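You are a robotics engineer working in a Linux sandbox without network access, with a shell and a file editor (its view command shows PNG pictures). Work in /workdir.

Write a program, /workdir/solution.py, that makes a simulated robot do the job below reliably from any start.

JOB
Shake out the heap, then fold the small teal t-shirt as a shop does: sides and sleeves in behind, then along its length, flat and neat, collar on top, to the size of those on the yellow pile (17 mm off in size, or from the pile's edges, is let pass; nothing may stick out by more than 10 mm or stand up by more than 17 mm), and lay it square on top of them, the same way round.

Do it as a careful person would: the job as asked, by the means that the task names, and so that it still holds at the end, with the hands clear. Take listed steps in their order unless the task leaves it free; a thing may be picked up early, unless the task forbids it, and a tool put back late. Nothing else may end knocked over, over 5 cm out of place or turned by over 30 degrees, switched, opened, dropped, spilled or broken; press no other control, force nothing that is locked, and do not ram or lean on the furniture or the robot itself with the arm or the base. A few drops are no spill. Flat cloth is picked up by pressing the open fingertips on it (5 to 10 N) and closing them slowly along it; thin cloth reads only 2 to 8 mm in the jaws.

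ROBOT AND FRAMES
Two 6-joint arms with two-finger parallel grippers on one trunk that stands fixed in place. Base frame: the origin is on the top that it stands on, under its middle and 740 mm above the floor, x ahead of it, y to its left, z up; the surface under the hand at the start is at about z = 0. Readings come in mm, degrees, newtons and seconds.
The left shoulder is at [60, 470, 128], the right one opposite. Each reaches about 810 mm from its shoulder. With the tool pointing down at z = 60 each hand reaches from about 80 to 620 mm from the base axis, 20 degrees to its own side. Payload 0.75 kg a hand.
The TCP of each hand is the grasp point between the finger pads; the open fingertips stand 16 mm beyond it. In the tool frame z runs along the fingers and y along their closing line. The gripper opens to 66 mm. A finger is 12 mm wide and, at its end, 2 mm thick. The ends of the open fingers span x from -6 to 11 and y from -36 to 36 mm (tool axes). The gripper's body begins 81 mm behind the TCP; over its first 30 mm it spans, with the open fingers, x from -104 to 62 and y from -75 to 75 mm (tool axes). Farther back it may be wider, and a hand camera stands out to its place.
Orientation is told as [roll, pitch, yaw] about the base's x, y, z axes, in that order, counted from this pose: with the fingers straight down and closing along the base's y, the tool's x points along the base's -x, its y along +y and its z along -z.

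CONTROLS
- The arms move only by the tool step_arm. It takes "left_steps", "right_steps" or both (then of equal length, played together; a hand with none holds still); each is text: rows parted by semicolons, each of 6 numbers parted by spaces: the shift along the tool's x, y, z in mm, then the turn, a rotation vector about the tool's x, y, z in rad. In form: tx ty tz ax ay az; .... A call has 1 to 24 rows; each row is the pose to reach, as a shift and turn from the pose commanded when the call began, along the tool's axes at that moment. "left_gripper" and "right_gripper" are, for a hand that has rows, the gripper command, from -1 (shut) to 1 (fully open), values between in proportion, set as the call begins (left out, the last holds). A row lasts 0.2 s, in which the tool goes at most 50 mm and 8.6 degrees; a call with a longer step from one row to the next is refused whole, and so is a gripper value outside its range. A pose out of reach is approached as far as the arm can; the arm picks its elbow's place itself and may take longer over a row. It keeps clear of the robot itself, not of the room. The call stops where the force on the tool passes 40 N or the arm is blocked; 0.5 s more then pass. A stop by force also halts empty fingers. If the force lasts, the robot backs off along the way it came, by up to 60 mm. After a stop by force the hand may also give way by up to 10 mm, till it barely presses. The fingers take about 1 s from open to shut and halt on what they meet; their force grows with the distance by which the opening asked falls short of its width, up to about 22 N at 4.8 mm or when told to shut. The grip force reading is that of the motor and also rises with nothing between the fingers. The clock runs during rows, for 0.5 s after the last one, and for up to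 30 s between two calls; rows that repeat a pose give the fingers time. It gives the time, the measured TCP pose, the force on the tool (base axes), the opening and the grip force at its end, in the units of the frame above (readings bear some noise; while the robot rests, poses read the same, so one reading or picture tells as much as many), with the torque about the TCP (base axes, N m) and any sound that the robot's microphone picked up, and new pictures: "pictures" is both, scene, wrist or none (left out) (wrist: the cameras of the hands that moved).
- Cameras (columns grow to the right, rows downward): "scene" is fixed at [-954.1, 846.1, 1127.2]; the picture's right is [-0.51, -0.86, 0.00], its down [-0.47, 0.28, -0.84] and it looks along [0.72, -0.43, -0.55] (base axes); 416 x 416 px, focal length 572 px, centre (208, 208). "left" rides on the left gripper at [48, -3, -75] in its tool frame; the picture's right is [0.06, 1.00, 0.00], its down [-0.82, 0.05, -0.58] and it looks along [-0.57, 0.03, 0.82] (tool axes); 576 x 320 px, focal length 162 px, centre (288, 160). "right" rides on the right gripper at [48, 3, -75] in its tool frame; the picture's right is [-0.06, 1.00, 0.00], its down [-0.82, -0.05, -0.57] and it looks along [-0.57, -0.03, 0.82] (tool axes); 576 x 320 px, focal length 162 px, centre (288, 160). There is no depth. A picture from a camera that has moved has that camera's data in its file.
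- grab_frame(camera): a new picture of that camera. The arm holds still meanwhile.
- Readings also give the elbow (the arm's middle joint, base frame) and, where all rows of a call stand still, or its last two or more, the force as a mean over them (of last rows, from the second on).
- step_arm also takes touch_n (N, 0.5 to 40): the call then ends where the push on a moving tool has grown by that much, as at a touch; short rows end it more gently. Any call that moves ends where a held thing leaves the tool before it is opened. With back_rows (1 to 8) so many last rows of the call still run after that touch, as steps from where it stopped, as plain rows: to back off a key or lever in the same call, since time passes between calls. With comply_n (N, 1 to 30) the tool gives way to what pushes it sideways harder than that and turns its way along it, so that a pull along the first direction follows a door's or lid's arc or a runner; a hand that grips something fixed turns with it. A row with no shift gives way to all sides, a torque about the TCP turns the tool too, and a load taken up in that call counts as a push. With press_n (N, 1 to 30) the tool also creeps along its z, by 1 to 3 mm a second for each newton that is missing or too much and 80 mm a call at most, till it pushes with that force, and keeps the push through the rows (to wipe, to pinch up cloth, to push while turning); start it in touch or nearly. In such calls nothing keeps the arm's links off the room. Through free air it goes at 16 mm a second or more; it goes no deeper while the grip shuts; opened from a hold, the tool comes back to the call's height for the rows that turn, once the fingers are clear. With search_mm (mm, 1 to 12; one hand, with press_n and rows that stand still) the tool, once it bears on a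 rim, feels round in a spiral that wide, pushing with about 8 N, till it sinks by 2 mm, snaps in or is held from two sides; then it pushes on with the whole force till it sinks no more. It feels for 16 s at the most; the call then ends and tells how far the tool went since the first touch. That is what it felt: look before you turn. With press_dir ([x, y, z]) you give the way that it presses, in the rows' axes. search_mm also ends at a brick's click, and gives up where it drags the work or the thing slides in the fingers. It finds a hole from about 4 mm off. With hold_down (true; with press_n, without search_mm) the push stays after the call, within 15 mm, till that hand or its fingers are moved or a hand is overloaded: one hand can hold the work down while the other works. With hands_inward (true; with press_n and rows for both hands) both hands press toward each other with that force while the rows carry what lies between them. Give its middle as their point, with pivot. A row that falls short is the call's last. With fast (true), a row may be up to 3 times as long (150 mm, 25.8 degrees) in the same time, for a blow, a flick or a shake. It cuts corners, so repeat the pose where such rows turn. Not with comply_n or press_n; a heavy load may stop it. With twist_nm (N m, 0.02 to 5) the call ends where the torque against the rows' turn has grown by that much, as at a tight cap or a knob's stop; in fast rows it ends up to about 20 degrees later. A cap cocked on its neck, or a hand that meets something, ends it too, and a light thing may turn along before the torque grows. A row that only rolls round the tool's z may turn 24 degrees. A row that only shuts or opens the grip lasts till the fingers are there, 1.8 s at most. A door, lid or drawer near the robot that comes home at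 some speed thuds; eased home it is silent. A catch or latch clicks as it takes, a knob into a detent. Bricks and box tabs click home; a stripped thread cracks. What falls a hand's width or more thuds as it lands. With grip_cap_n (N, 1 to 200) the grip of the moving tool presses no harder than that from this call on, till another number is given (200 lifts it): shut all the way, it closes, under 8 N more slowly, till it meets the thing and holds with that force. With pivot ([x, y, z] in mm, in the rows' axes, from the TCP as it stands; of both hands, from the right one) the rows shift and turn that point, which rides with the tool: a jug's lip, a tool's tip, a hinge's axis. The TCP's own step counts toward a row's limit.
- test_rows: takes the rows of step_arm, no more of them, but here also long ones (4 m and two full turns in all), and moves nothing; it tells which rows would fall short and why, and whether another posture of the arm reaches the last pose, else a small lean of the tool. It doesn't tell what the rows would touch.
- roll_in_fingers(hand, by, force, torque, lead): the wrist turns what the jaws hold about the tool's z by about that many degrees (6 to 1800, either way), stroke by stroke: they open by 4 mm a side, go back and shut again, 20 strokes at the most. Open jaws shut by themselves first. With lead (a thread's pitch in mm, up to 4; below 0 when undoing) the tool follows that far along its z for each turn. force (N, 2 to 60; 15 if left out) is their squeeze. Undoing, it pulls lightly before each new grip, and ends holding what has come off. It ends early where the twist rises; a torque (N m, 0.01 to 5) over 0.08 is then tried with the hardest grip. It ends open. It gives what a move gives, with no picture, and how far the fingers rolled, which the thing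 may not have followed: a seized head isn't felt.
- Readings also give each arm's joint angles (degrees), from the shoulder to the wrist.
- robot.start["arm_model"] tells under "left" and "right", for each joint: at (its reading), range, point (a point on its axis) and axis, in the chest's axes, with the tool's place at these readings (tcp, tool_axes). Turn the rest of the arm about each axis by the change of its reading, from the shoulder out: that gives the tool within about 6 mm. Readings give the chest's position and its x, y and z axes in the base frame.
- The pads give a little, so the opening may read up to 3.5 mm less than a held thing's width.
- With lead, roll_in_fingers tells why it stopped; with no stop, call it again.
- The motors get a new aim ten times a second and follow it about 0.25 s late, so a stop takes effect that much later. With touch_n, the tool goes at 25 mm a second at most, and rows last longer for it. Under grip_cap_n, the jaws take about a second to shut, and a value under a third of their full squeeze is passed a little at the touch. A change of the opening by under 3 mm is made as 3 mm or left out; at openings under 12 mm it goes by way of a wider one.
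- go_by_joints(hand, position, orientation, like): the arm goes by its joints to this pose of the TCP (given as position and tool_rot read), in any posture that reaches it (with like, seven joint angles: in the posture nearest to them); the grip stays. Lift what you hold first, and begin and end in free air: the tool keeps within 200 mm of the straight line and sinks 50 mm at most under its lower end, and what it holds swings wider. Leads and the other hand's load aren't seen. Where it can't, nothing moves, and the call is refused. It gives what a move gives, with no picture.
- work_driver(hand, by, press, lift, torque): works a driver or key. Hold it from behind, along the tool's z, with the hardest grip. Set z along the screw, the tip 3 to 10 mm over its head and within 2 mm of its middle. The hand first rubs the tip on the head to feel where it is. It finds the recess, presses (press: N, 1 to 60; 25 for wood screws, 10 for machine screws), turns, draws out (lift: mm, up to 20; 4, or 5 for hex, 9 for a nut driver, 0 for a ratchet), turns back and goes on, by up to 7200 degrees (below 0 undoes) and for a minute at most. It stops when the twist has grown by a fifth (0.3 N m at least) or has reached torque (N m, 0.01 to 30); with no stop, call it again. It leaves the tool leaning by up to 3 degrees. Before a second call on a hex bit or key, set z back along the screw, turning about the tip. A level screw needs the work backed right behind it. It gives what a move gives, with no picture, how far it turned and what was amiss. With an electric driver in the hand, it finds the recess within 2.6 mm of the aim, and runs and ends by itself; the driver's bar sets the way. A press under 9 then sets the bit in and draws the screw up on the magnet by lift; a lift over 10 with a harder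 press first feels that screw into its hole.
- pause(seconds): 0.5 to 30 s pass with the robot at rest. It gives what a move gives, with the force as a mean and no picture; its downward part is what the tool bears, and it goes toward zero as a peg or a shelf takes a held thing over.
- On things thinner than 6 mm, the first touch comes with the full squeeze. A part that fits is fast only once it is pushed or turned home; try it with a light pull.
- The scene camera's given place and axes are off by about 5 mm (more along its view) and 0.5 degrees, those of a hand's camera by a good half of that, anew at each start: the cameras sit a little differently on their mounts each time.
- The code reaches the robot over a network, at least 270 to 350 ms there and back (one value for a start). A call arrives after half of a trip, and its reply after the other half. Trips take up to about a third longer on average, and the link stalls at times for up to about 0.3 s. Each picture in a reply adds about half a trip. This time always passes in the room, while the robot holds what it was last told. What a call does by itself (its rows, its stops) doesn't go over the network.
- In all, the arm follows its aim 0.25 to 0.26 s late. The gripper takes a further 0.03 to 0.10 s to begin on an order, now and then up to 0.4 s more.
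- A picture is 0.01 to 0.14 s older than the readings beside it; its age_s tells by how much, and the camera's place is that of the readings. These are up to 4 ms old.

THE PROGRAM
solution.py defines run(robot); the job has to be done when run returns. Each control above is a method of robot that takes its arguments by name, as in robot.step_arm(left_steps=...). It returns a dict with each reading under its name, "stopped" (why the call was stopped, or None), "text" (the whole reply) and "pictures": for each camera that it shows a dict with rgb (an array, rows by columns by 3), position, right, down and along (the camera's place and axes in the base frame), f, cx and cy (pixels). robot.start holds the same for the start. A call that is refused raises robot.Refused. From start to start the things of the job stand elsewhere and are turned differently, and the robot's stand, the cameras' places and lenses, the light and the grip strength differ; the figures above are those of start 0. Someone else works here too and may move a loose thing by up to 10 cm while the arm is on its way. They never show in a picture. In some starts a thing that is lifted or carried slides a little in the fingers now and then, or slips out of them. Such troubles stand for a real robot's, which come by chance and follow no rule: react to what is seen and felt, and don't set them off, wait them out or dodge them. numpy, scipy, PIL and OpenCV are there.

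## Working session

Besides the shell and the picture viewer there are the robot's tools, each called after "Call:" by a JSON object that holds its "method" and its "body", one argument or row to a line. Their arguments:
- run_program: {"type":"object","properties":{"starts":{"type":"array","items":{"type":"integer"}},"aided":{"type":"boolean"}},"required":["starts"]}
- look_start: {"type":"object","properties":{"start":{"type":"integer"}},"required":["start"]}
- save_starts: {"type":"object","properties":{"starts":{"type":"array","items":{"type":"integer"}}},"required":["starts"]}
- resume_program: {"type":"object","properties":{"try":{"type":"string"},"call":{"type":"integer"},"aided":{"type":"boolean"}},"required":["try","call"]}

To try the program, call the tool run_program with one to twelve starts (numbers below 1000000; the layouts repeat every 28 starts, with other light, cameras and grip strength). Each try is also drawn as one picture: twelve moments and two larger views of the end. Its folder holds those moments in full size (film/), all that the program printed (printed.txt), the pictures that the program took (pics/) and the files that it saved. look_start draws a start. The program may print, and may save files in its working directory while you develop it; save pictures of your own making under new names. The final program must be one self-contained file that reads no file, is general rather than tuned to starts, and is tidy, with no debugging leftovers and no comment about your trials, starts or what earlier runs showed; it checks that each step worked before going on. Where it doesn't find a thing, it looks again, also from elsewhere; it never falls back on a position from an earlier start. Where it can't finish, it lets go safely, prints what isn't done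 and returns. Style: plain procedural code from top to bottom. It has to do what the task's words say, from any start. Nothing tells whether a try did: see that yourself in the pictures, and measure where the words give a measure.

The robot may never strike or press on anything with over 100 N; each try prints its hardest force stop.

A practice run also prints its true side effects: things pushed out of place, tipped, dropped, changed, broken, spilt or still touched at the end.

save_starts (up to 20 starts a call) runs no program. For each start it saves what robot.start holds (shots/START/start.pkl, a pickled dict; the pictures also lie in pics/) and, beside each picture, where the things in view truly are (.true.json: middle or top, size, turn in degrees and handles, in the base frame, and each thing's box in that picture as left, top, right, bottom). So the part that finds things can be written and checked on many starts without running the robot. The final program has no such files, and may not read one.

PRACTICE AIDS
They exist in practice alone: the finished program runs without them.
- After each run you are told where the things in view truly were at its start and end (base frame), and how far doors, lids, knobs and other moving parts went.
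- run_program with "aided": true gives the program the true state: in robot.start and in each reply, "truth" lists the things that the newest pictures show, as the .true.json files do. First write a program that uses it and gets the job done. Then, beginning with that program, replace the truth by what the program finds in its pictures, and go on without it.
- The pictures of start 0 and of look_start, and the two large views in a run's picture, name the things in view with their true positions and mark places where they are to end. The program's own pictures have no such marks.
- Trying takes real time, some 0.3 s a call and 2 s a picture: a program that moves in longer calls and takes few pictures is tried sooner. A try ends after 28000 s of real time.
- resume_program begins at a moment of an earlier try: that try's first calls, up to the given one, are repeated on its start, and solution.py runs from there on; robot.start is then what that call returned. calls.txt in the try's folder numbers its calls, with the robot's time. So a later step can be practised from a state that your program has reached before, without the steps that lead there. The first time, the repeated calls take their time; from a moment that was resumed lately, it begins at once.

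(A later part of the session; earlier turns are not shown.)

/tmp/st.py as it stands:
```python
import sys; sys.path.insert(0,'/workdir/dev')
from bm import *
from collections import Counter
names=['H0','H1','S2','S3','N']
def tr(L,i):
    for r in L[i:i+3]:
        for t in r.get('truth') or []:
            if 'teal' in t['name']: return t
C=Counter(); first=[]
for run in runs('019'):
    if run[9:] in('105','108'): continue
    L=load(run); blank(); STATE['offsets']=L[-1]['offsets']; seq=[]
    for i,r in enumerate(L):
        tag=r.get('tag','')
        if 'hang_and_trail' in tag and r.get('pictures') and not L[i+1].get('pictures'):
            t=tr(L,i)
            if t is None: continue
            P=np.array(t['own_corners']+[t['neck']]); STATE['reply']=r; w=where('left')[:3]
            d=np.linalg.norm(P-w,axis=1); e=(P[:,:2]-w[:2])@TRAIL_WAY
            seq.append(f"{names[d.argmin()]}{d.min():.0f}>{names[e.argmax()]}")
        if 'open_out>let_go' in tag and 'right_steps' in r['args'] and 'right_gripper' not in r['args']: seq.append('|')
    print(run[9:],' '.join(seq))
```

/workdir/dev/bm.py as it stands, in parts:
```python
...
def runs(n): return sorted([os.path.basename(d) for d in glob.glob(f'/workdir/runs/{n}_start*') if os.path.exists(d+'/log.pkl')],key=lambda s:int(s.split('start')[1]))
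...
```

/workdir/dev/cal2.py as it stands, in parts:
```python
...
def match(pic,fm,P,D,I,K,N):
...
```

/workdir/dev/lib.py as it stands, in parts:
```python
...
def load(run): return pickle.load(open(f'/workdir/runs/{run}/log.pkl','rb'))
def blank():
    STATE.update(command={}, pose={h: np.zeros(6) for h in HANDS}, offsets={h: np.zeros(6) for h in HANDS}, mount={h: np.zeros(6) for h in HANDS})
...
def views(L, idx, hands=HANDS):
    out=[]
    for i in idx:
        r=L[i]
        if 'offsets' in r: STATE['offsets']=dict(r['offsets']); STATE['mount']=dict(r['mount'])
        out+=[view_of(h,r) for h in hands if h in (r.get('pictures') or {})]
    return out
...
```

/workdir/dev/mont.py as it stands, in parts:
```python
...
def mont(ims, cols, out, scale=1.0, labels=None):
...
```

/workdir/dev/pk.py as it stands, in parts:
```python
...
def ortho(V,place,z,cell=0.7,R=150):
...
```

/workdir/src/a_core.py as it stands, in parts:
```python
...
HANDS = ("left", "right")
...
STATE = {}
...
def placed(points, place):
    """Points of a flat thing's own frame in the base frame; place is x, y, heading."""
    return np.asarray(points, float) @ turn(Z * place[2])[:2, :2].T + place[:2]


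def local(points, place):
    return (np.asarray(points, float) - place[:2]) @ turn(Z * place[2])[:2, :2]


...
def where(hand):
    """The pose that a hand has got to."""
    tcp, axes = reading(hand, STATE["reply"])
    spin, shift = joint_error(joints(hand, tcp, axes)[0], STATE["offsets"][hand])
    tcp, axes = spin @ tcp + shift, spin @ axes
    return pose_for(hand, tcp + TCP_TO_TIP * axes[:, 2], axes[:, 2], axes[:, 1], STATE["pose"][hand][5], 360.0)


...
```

View /workdir/v/a.png

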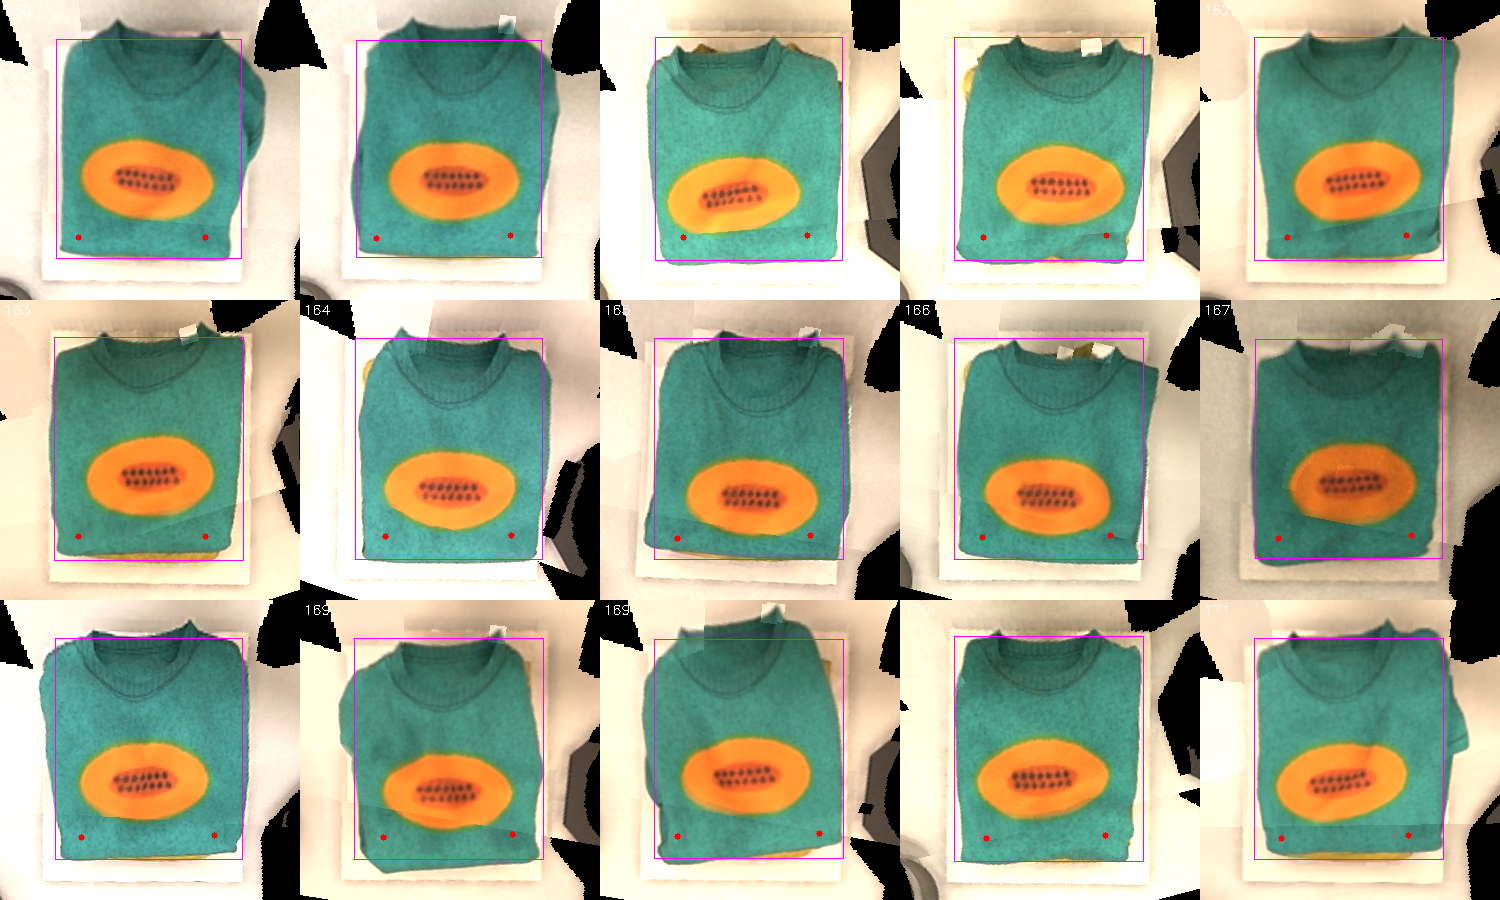

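```bash
cd /workdir/dev; cat > y7.py <<'E'
from pk import *
import re
ims=[];lab=[]
for run in runs('037'):
    L=load(run); blank(); T=open(f'../runs/{run}/trace.txt').read().split('\n')
    last={}; n=0
    for l in T:
        m=re.match(r'\[(\d+)\]',l)
        if m: n=int(m.group(1)); continue
        k=l.split(' ')[0]
        if k=='strip': last['strip']=(n,np.array(eval(re.findall(r'\[[^\]]*\]',l)[0])),re.findall(r'\[[^\]]*\]',l)[1])
        if k=='top': last['top']=l[9:]
        if k=='folded':
            j,place,sz=last['strip']
            i=max(i for i in range(n) if L[i].get('tag','').endswith('fold_length>let_go'))-3
            STATE['offsets']=L[i]['offsets']; STATE['reply']=L[i]
            print(run[9:],sz,last['top'],'got',[local(where(h)[:2],place).round().astype(int).tolist() for h in HANDS],l[7:21],end=' ')
            a=ortho(views(L,[j-1,j]),place,8,cell=1.6,R=240)[0][:,70:230]
            b=ortho(views(L,[n-1,n]),np.r_[placed([30,0],place),place[2]],16,cell=1.6,R=240)[0][:,70:230]
            ims.append(np.hstack([a,b])); lab.append(run[9:]); print()
        if k=='held': print('      ',l,end=' ')
        if k=='laid': print(l[:24])
mont(ims,5,'/workdir/v/a.png',1.15,lab)
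E
python y7.py; grep -B3 -h "^MISSED" ../runs/037_start*/trace.txt | grep -B1 "^MISSED" | grep -v "^--" | sed -E 's/^\[[0-9]+\] //; s/.*>([a-z_]*>pinch)>nip/\1/; s/t=[0-9.]+ real=[0-9]+//; s/ g[0-9]+//g' | paste - - | cut -c1-170
```

```text
160 [427.9, 171.0] [-159.9, -2.6] 138.2 3.6 end [215.8, 68.9] [212.6, -75.2] got [[213, 65], [213, -73]] [221.8, 198.2] 
       held [-84.0, 2.9] 121.9 1.3 laid [1.1, -9.3] -5.8 [2
160 [431.8, 177.5] [-180.0, -6.6] 119.9 -1.7 end [233.7, 52.4] [223.2, -70.6] got [[233, 51], [222, -68]] [222.1, 196.1] 
       held [-82.1, 1.7] 134.3 0.3 laid [5.1, -4.8] -5.4 [2
161 [428.4, 176.0] [-173.2, -4.4] 123.4 5.0 end [226.2, 60.2] [218.9, -68.4] got [[227, 57], [219, -67]] [216.2, 185.9] 
       held [-75.3, 0.2] 126.4 -1.3 laid [-9.6, 3.8] 1.3 [20
161 [426.5, 178.3] [-170.7, -5.2] 119.7 6.8 end [228.4, 54.7] [228.5, -73.8] got [[228, 52], [228, -69]] [216.8, 182.8] 
       held [-80.5, -1.0] 123.6 2.0 laid [-8.0, -5.3] -2.3 [
162 [422.5, 177.1] [-153.5, -4.9] 132.9 9.5 end [219.7, 62.6] [202.1, -74.8] got [[221, 61], [201, -72]] [216.7, 184.2] 
       held [-80.7, -1.1] 118.5 0.8 laid [0.4, -5.9] 0.3 [21
163 [431.2, 187.6] [-166.7, -3.8] 133.8 0.1 end [216.7, 63.0] [220.1, -75.5] got [[215, 63], [220, -75]] [227.8, 207.6] 
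163 [429.8, 181.4] [-176.9, -4.8] 132.4 -7.4 end [220.2, 61.9] [229.1, -75.2] got [[221, 59], [227, -72]] [210.1, 184.1] 
       held [-73.6, 2.9] 128.0 5.2 laid [1.2, 3.6] -0.6 [20
164 [431.3, 177.8] [-174.9, -9.0] 110.9 5.5 end [230.2, 48.1] [219.5, -69.2] got [[230, 42], [221, -67]] [213.6, 188.1] 
       held [-87.8, -3.5] 124.9 -4.3 laid [-2.8, -4.8] -2.1 [
165 [435.7, 181.4] [-166.1, -1.6] 122.6 3.1 end [217.5, 60.6] [225.7, -68.0] got [[217, 57], [224, -63]] [218.0, 190.0] 
       held [-81.5, 1.4] 134.2 -1.4 laid [1.0, -3.6] -3.0 [2
166 [420.8, 185.4] [-158.2, -4.4] 130.9 12.4 end [219.9, 61.9] [201.0, -72.5] got [[219, 61], [201, -69]] [210.7, 187.9] 
       held [-75.4, -0.4] 129.0 0.6 laid [-8.6, -3.2] -3.4 [
167 [433.8, 178.9] [-174.5, -8.9] 125.3 -2.1 end [223.4, 56.6] [230.0, -74.1] got [[224, 54], [229, -70]] [212.6, 186.5] 
       held [-76.3, -0.0] 129.2 2.4 laid [-6.8, 4.0] 0.3 [20
168 [427.9, 182.0] [-165.6, -4.6] 130.9 2.4 end [216.8, 64.3] [219.3, -73.4] got [[219, 62], [218, -72]] [222.0, 198.5] 
       held [-82.0, -2.1] 132.8 -0.0 laid [3.6, 1.8] 2.5 [222
169 [434.9, 179.3] [-172.4, -6.0] 127.4 -7.1 end [211.5, 61.5] [233.7, -73.1] got [[213, 58], [234, -68]] [211.0, 191.0] 
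       held [-71.9, -1.9] 130.0 -2.6 laid [-9.2, 6.3] 5.7 [21
169 [439.3, 174.5] [-176.3, -4.4] 130.8 -9.3 end [211.8, 62.9] [231.6, -70.9] got [[212, 60], [233, -69]] [210.7, 203.6] 
       held [-67.5, -3.3] 141.0 -3.7 laid [6.1, 7.2] 5.5 [230
170 [428.7, 175.4] [-168.3, -2.5] 128.6 -2.0 end [226.4, 61.2] [224.3, -67.9] got [[224, 61], [225, -68]] [221.2, 178.5] 
       held [-85.5, -0.7] 119.3 -4.3 laid [-2.0, 1.6] 0.6 [22
171 [415.7, 180.5] [-152.5, -4.6] 131.0 4.8 end [215.5, 61.7] [204.7, -73.8] got [[216, 61], [204, -71]] [215.8, 186.7] 
       held [-78.0, 1.0] 127.0 0.4 laid [5.8, -9.4] -1.2 [2
turn_over>pinch  l:[299, 308, 5, -2, -6, 19] F[6, -2, 8] o0.0 	MISSED left
fold_length>pinch  l:[230, 239, 8, 21, -18, 50] F[-4, 4, 11] o0.0 r:[168, 121, 6, 18, -10, 13] F[0, 6, 8] o4.1 	MISSED left
fold_length>pinch  l:[238, 235, 8, 21, -18, 50] F[-4, 4, 10] o0.0 r:[179, 116, 6, 18, -10, 12] F[-1, 2, 8] o3.7 	MISSED left
turn_over>pinch  l:[215, -56, 8, 1, 20, -69] F[1, -9, 9] o2.7 r:[491, -139, 5, 5, 3, 59] F[-6, -4, 9] o0.0 	MISSED right
lay_by_shoulders>pinch  l:[278, 265, 4, 6, 3, 66] F[-5, 2, 10] o2.3 r:[171, -21, 7, -1, -7, 13] F[-2, 4, 7] o0.0 	MISSED right
turn_over>pinch  l:[189, -93, 4, 1, 6, 5] F[-2, 3, 8] o2.7 r:[509, -133, 5, 5, 3, 54] F[-6, -5, 8] o0.0 	MISSED right
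fold_length>pinch  l:[214, 183, 6, 18, -7, 40] F[-3, 3, 9] o0.0 r:[177, 60, 9, 27, -9, 5] F[-2, 5, 9] o3.3 	MISSED left
lay_by_shoulders>pinch  l:[254, 278, 2, 5, 2, 63] F[1, -1, 0] o24.6 r:[161, -13, 7, 0, -7, 9] F[0, -3, 3] o3.5 STOP stopped in row 2 (left hand): the force on the tool pa
fold_length>pinch  l:[226, 182, 7, 24, -15, 44] F[-4, 4, 7] o0.0 r:[195, 58, 10, 19, -9, 9] F[-1, 7, 10] o3.7 	MISSED left
lay_by_shoulders>pinch  l:[541, 263, 2, 6, -3, 125] F[-7, 4, 8] o2.2 r:[282, 95, 10, 20, -21, 36] F[-1, 4, 7] o0.0 	MISSED right
pinch_end>pinch  r:[419, -28, 6, 0, 5, 1] F[1, -2, 9] o0.0 	MISSED right
fold_length>pinch  l:[221, 171, 8, 24, -14, 41] F[-4, 4, 11] o0.0 r:[181, 49, 9, 17, -9, 9] F[-1, 8, 8] o3.6 	MISSED left
```

View /workdir/v/a.png

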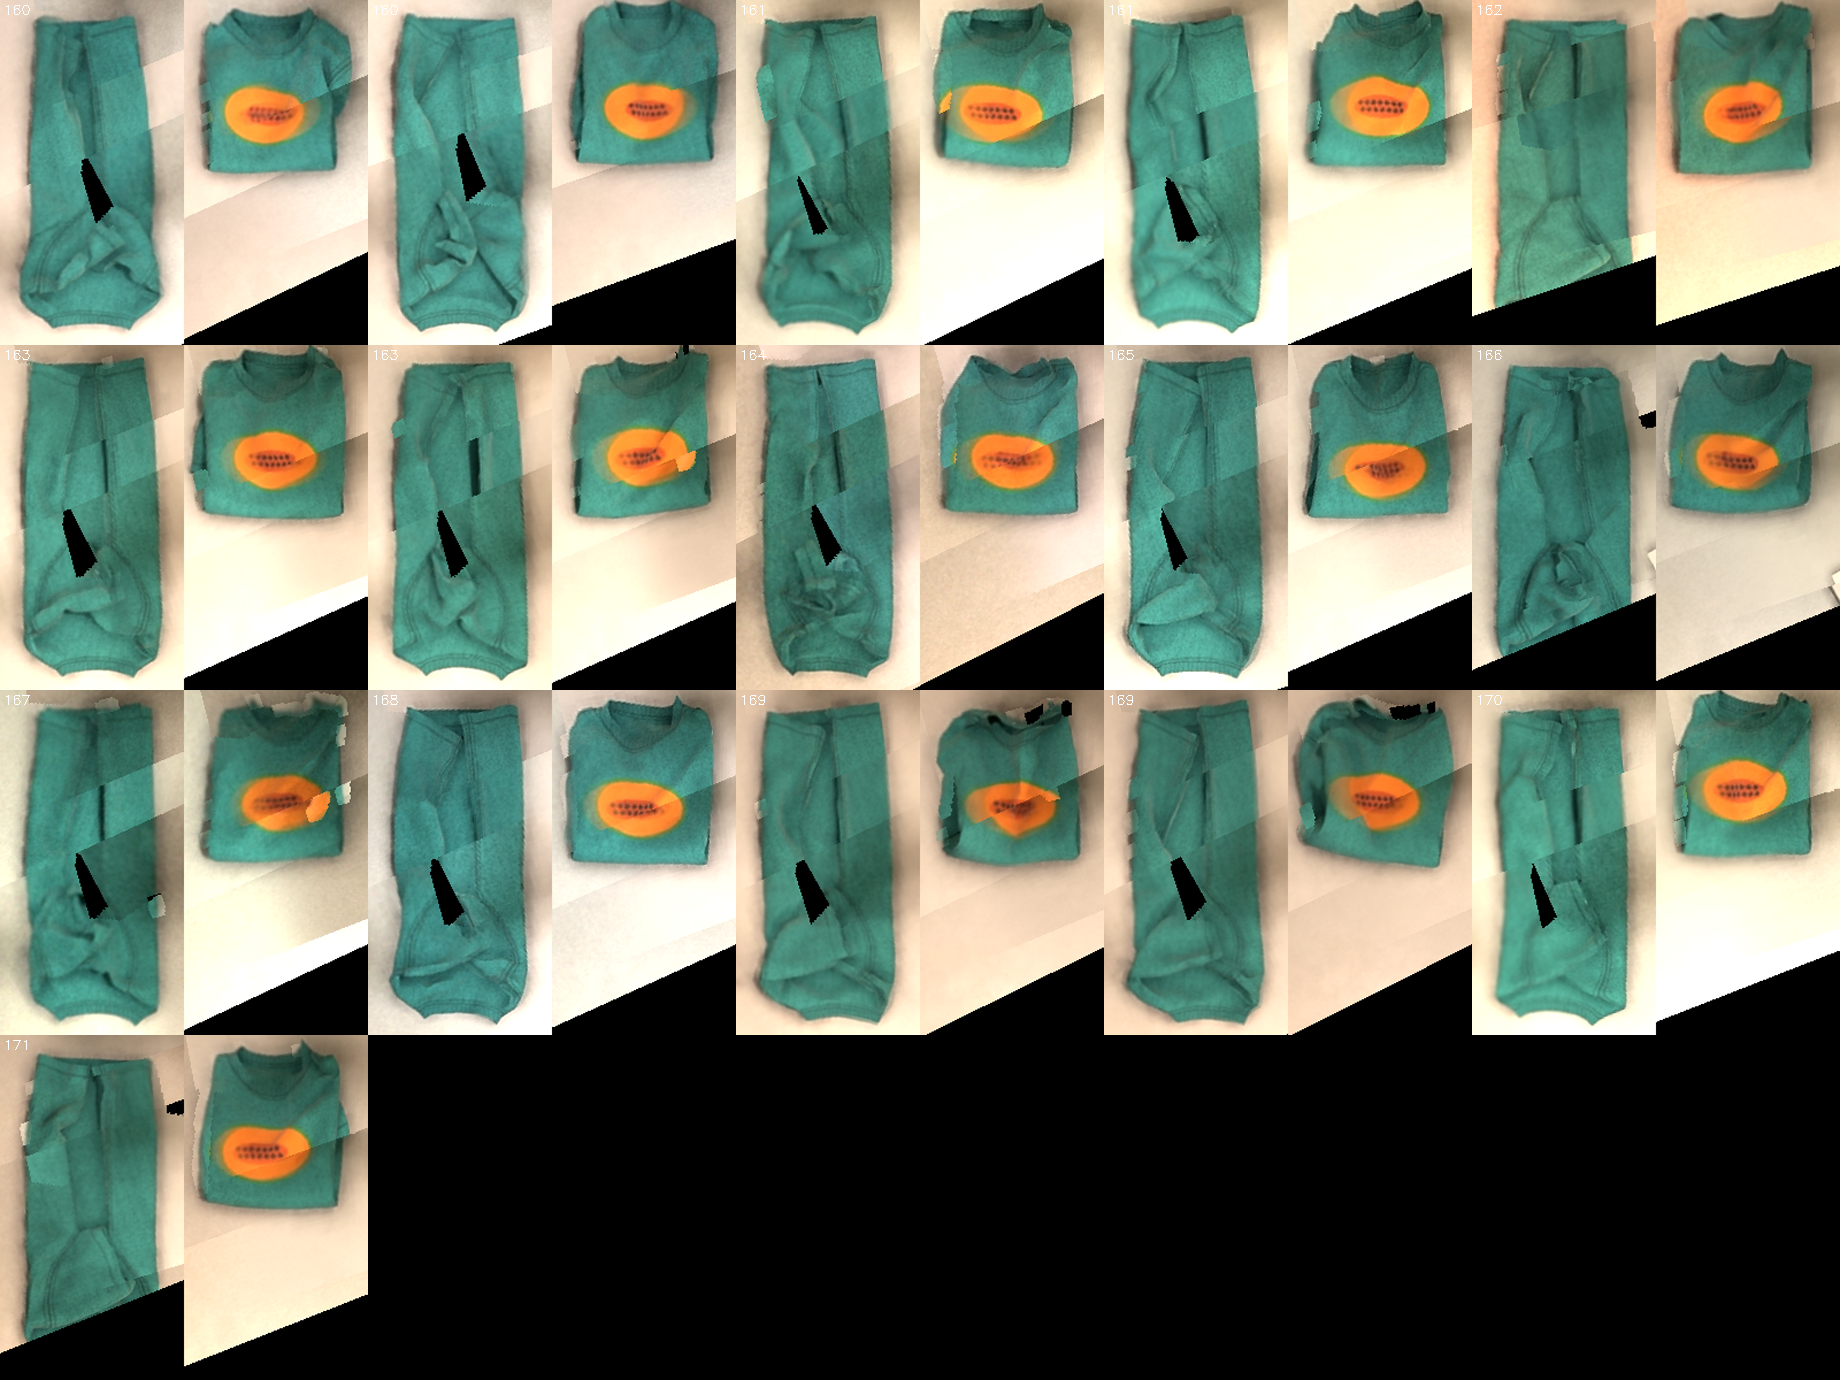

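```bash
cd /workdir; ls; wc -l src/*; cat mk.sh; cat src/f_fold.py src/g_run.py
```

```text
__pycache__
dev
mk.sh
pics
runs
shots
solution.py
src
start0
v
  275 src/a_core.py
  234 src/b_see.py
  234 src/c_hands.py
  224 src/d_survey.py
  224 src/e_spread.py
  213 src/f_fold.py
   88 src/g_run.py
   80 src/z_dev.py
 1572 total
#!/bin/bash
cd /workdir; cat src/[a-y]_*.py "$@" src/z_dev.py > solution.py; python -m py_compile solution.py && wc -l solution.py

# ---------------------------------------------------------------- folding

# The sides are folded in a little farther at the hem, where they creep out again when the packet is moved.
TOP_WIDTH, HEM_WIDTH = 180.0, 166.0
TOP_ZONE, HEM_ZONE = np.arange(50, 200, 6.0), np.arange(330, 420, 6.0)
STRIP_STATIONS = (190, 450)
PACKET_HEIGHT, LEEWAY = 19.0, 17.0


def arc(start, end, height):
    """Points of the flattened half circle on which an edge of the cloth is turned over."""
    angles = np.linspace(0, np.pi, 7)[1:, None]
    flat = start + (end - start) * (1 - np.cos(angles)) / 2
    return np.c_[flat, 14 + (height - 14) * angles / np.pi + (20 + 0.3 * np.linalg.norm(end - start)) * np.sin(angles)]


def mirrored(point, line):
    return placed(local(point, line) * [1, -1], line)


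def turning(grip, place, crease, height):
    """A grip with the line that it is to be mirrored at, and the spin of the fingers that this takes."""
    line = np.r_[placed([0, crease], place), place[2]]
    spin = wrap(2 * (line[2] - heading(grip["inward"])) + 180)
    return grip | {"line": line, "end": mirrored(grip["point"], line), "spin": spin, "height": height}


def sleeve_grips(shirt, place, crease):
    """Grips on a sleeve: on its cuff, or else on its upper edge."""
    side, depth = np.sign(crease), depth_in(shirt)
    spots = [([x, side * y], 62) for x, y in ((150, 217), (130, 228))] + [(top_edge(side * y), 155) for y in (210, 195, 180, 165)]
    grips = [grip_on(shirt, place, spot, side * outward, 22) for spot, outward in spots]
    return [turning(grip, place, crease, 30) for grip in grips
            if depth(grip["point"][None])[0] > 12 and side * local(grip["point"], place)[1] > 145]


def sleeve_end(shirt, place):
    """The middle of the outermost part of the left sleeve."""
    points = TABLE[shirt]
    along, out = local(points, place).T
    out = np.where(along < 250, out, 0)
    return points[out > out.max() - 35].mean(0)


def hem_grips(shirt, place, crease, insets, height):
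    """Grips on the shirt's side near the hem."""
    side = np.sign(crease)
    end = rim(shirt, place, 0, 1, side * np.arange(55, 80, 5)).mean()
    widths = side * rim(shirt, place, 1, side, end - np.arange(20, 70, 5))
    end -= 5 * np.argmax(widths > widths.max() - 10)
    return [turning(grip_on(shirt, place, [end - x, crease], side * 90, 20), place, crease, height) for x in insets]


def turn_over(options):
    """Pinch an edge of the cloth and turn it over. The fingers end pointing back along it.

    A grip's drift is how far the cloth there has been drawn from where it lay flat.
    Returns the stroke with which each hand can comb the edge flat.
    """
    grips = pinch(options, slack=10)
    routes, ways = {}, {}
    for hand, grip in grips.items():
        route, ways[hand] = [where(hand)], toward(heading(grip["inward"]) + grip["spin"])
        axes, trailing = frame(hand, route[0])[1], unit(np.r_[-0.58 * ways[hand], -1])
        for k, tip in enumerate(arc(route[0][:2], mirrored(grip["held"] - grip.get("drift", 0), grip["line"]), grip["height"]), 1):
            spun = turn(Z * grip["spin"] * k / 6) @ axes
            route.append(easy_pose(hand, tip, spun[:, 1], unit(axes[:, 2] * (6 - k) + trailing * k), route[-1][5], 360.0))
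        routes[hand] = route[1:]
    carry(routes, step=25, rest=1)
    settle({hand: route[-1] for hand, route in routes.items()})
    return {hand: 25 * way for hand, way in ways.items()}


def crease_of(shirt, place, side, zone):
    """How far a long edge lies from the shirt's middle in some zone."""
    return np.percentile(side * rim(shirt, place, 1, side, zone), 65)


def middle_line(shirt, place):
    """The shirt's place with its axis from the middle of the collar to the middle of the lower body."""
    collar = fitted_outline(depth_in(shirt), top_edge(np.arange(-110, 111, 4.0)), place)[0][:2]
    stations = np.arange(300, 385, 5.0)
    waist = placed([stations.mean(), np.mean([rim(shirt, place, 1, side, stations) for side in (1, -1)])], place)
    return np.r_[collar, heading(waist - collar)]


def fold_right(shirt, place):
    """Turn the right side over with a hand at the sleeve and a hand at the hem. Returns the new mask."""
    sleeves = sleeve_grips(shirt, place, -TOP_WIDTH / 2 - 6)
    hems = hem_grips(shirt, place, -HEM_WIDTH / 2 + 1, (24, 39), 22)
    strokes = turn_over([{"left": sleeve, "right": hem} for sleeve in sleeves for hem in hems])
    let_go(strokes)
    shirt = survey(STRIP_STATIONS)["shirt"]
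    say("right", rim(shirt, place, 1, -1, np.arange(50, 431, 38)).astype(int))
    if not all(62 < crease_of(shirt, place, -1, zone) < 112 for zone in (TOP_ZONE, HEM_ZONE)):
        raise Setback("the right side did not fold in straight")
    return shirt


def fold_left_hem(shirt, place):
    """Turn the left side over at the hem. Only one hand reaches this side, so it takes two goes. Returns the new mask."""
    crease = np.clip(HEM_WIDTH - crease_of(shirt, place, -1, HEM_ZONE), 80, 96)
    STATE["flat"] = shirt
    grips = hem_grips(shirt, place, crease, (32, 45, 58), 26)
    let_go(turn_over([{"left": grip | {"drift": 8 * toward(place[2])}} for grip in grips]))
    shirt = survey(STRIP_STATIONS)["shirt"]
    say("left hem", crease, rim(shirt, place, 1, 1, np.arange(50, 431, 38)).astype(int))
    return shirt


def fold_left_sleeve(shirt, place):
    """Turn the left sleeve over to where it belongs, though the first go may have drawn it aside. Returns the new mask."""
    drift = sleeve_end(shirt, place) - sleeve_end(STATE["flat"], place)
    drawn_in = np.clip(drift @ toward(place[2] - 90), 10, 40)
    crease = np.clip(TOP_WIDTH - crease_of(shirt, place, -1, TOP_ZONE), 78, 102) - 10 + 0.35 * drawn_in
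    grips = [turning(grip, place, crease, 30) | {"drift": drift} for grip in sleeve_grips(shirt, place + np.r_[drift, 0], crease)]
    say("left sleeve", crease, "drift", local(place[:2] + drift, place))
    let_go(turn_over([{"left": grip} for grip in grips]))
    shirt = survey(STRIP_STATIONS)["shirt"]
    say("left", rim(shirt, place, 1, 1, np.arange(50, 431, 38)).astype(int))
    say("right", rim(shirt, place, 1, -1, np.arange(50, 431, 38)).astype(int))
    return shirt


def tuck_hem(shirt, place):
    """Turn the wider side in once more near the hem if the strip is too wide there. Returns the new mask."""
    creases = {hand: crease_of(shirt, place, side, HEM_ZONE) for hand, side in OWN_SIDE.items()}
    excess, hand = sum(creases.values()) - HEM_WIDTH, max(creases, key=creases.get)
    if excess > 20:
        crease = OWN_SIDE[hand] * (creases[hand] - excess - 14)
        let_go(turn_over([{hand: grip} for grip in hem_grips(shirt, place, crease, (40, 55), 28)]))
        shirt = survey(STRIP_STATIONS)["shirt"]
        say("tucked", rim(shirt, place, 1, 1, np.arange(50, 431, 38)).astype(int), rim(shirt, place, 1, -1, np.arange(50, 431, 38)).astype(int))
    stations = np.arange(50, 420, 10.0)
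    widths = rim(shirt, place, 1, 1, stations) - rim(shirt, place, 1, -1, stations)
    if not (164 < np.percentile(widths, 85) < 205 and np.percentile(widths, 10) > 135):
        raise Setback("the sides did not fold in to the pile's width")
    return shirt


def end_grips(mask, place, size, depth, insets, **extra):
    """Pairs of grips at a strip's near end, each some way in from its left and its right side."""
    near_end = np.arange(30, 75, 5) - size[0] / 2
    left, right = (np.median(rim(mask, place, 1, side, near_end)) for side in (1, -1))
    options = []
    for inset in insets:
        points = np.array([grip_on(mask, place, [0, y], 180, depth)["point"] for y in (left - inset[0], right + inset[1])])
        options.append({hand: grip | extra for hand, grip in pair_grips(points, toward(place[2])).items()})
    return options


def fold_length(strip, place):
    """Roll the shoulders over to the hem, which brings the front up. Returns the packet's mask."""
    place, size = fitted_box(strip, place)
    say("strip", place, size)
    grips = pinch(end_grips(strip, place, size, 32, ((30, 18), (26, 14), (20, 10))), width=50)
    middle, width, facing = held_at()
    line = np.r_[placed([21, 0], place), place[2] + 90]
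    left, right = (mirrored(grips[hand]["held"], line) for hand in HANDS)
    say("top held", local(middle, place), width, facing - place[2], "end", local(left, place), local(right, place))
    routes = pair(np.c_[arc(middle, (left + right) / 2, 32), np.linspace(facing, heading(left - right) - 90, 6)], width)
    carry(routes, step=30, rest=1)
    settle({hand: route[-1] for hand, route in routes.items()})
    let_go(dict.fromkeys(HANDS, 25 * toward(place[2])))
    sight = survey((330, 450), PACKET_HEIGHT)
    place, size = fitted_box(sight["footprint"], place)
    say("folded", size, "print", area(sight["print"]), "juts", sticks_out(sight["footprint"], place, size))
    if np.abs(size - PILE_SIZE + [5, 0]).max() > LEEWAY:
        raise Setback("the packet is not of the pile's size")
    if sticks_out(sight["footprint"], place, size) > 14 or area(sight["print"]) < 3000:
        raise Setback("the packet is not neat")
    return sight["footprint"]


def stack(packet, place):
    """Take the packet by its fold and draw it onto the pile from the collar end.

    Its far end trails on the table all the way, since the sides would swing open if it hung free.
    The hands come down only at the end, so that they do not drag the pile along.
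    """
    go({"left": PARK["left"]})
    pile = measure_pile()
    place, size = fitted_box(packet, place)
    say("piled", pile, STATE["pile size"], "packet", place, size)
    pinch(end_grips(packet, place, size, 24, ((24, 24), (18, 18), (12, 12)), cants=(10, 14, 6)), width=44, scoop=10)
    middle, width, facing = held_at()
    held = local(middle, place)
    say("held", held, width, facing - place[2])
    way = [(*placed(held + [x, 0], place), z, facing) for x, z in ((8, 60), (30, 130))]
    way += [(*placed([x, y + held[1] + 4], pile), z, pile[2] + 1) for x, y, z in
            ((160, 170, 130), (132, 0, 130), (60, 0, 140), (-10, 0, 140),
             (-56, 0, PILE_TOP + 78), (-68, 0, PILE_TOP + 62), (-87, 0, PILE_TOP + 29))]
    routes = pair_freely(way, width)
    carry({hand: route[:4] for hand, route in routes.items()}, step=25)
    carry({hand: route[4:-1] for hand, route in routes.items()}, step=20, rest=1)
    settle({hand: route[-2] for hand, route in routes.items()})
    carry({hand: STATE["pose"][hand] + route[-1] - route[-2] for hand, route in routes.items()}, step=12, rest=1)
    settle({hand: route[-1] for hand, route in routes.items()})
    away = [(*placed([x, 0], pile), PILE_TOP + z, pile[2]) for x, z in ((-100, 80), (-20, 150))]
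    let_go(dict.fromkeys(HANDS, -18 * toward(pile[2])), pair_freely(away, width + 15))
    go({"left": [easy_pose("left", [250, 50, 250], roll_near=STATE["pose"]["left"][5]), PARK["left"]]})


def pat_flat():
    """Press the packet down all round with the right hand's open fingers."""
    pile = STATE["pile"]
    for spot in placed([[86, 52], [86, -52], [8, -55], [8, 55], [-80, 62], [-80, -62]], pile):
        pose = easy_pose("right", np.r_[spot, PILE_TOP + 75], toward(pile[2]), roll_near=STATE["pose"]["right"][5] / 2)
        go({"right": pose}, grip=jaws(36))
        go({"right": shifted("right", pose, -40 * Z)}, step=20)
        stay(["right"], press_n=7, rest=5)
        go({"right": pose})


# ---------------------------------------------------------------- the job

ATTEMPTS = 5


def retried(step, shirt, place):
    """Do a step of the folding; if the fingers miss the cloth, look again and try anew."""
    for _ in range(3):
        try:
            return step(shirt, place)
        except Missed:
            shirt = survey(height=PACKET_HEIGHT)["footprint"] if step is stack else survey()["shirt"]
    raise Setback("the fingers kept missing the cloth")


def check_pile():
    """See that the shirt lies as it should. It shows a little larger than the rounded shirts below it."""
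    views, pile, wanted = pile_views(), STATE["pile"], STATE["pile size"] + [5, 14]
    shirt = from_above(views, PILE_TOP + PACKET_HEIGHT)["footprint"]
    beside = (np.abs(local(TABLE, pile)) > STATE["pile size"] / 2 + 15).any(-1)
    if area(shirt) < wanted.prod() / 2:
        raise Setback("the folded shirt is not on the pile")
    laid, size = fitted_box(shirt, pile)
    corners = local(placed(box(*size), laid), pile)
    say("laid", local(laid[:2], pile), laid[2] - pile[2], size, "wanted", wanted, "corners", corners - box(*wanted), "juts", sticks_out(shirt, laid, size))
    if area(from_above(views, PILE_TOP - 8)["pile"] & beside) > 400:
        raise Setback("the pile has shifted under the shirt")
    if np.abs(size - wanted).max() > LEEWAY or sticks_out(shirt, laid, size) > 10:
        raise Setback("the shirt is not folded neatly to the pile's size")
    if np.abs(corners - box(*wanted)).max() > LEEWAY:
        raise Setback("the folded shirt does not lie square on the pile")


def clear_pile():
    """If the shirt lies on the pile, lift it off by its middle and put it back on the table."""
    for _ in range(3):
        shirt = from_above(pile_views(), PILE_TOP + PACKET_HEIGHT)["footprint"] & on_board(TABLE, -40)
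        if area(shirt) < 4000:
            return
        grip = {"point": TABLE[shirt].mean(0), "inside": True, "cants": [1], "floor": PILE_TOP + 15}
        try:
            pinch([{"right": grip | {"inward": toward(angle)}} for angle in (0, 90)], width=56, slack=40)
            carry({"right": shifted("right", STATE["pose"]["right"], 330 * Z)})
        except Setback:
            pass
        put_down()


def fold_and_stack():
    """One attempt at the whole job, from wherever the shirt lies on the table."""
    shirt, place = spread()
    place = middle_line(shirt, place)
    say("READY", place)
    for step in (fold_right, fold_left_hem, fold_left_sleeve, tuck_hem, fold_length, stack):
        shirt = retried(step, shirt, place)
    pat_flat()
    check_pile()


def do_job():
    learn_the_room()
    say("pile", STATE["pile"], "basket", STATE["basket"])
    for attempt in range(1, ATTEMPTS + 1):
        try:
            fold_and_stack()
            return
        except Setback as setback:
            say("SETBACK", setback)
            if attempt == ATTEMPTS:
                raise
            put_down()
            clear_pile()


def run(robot):
    begin(robot)
    try:
        do_job()
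        print("The shirt is folded and lies on the pile.")
    except Exception as reason:
        say("UNFINISHED", reason, traceback.format_exc())
        print("The shirt is not folded and stacked as asked:", reason)
    try:
        put_down()
    except (Setback, robot.Refused):
        stay(HANDS, grip=jaws(30))
```

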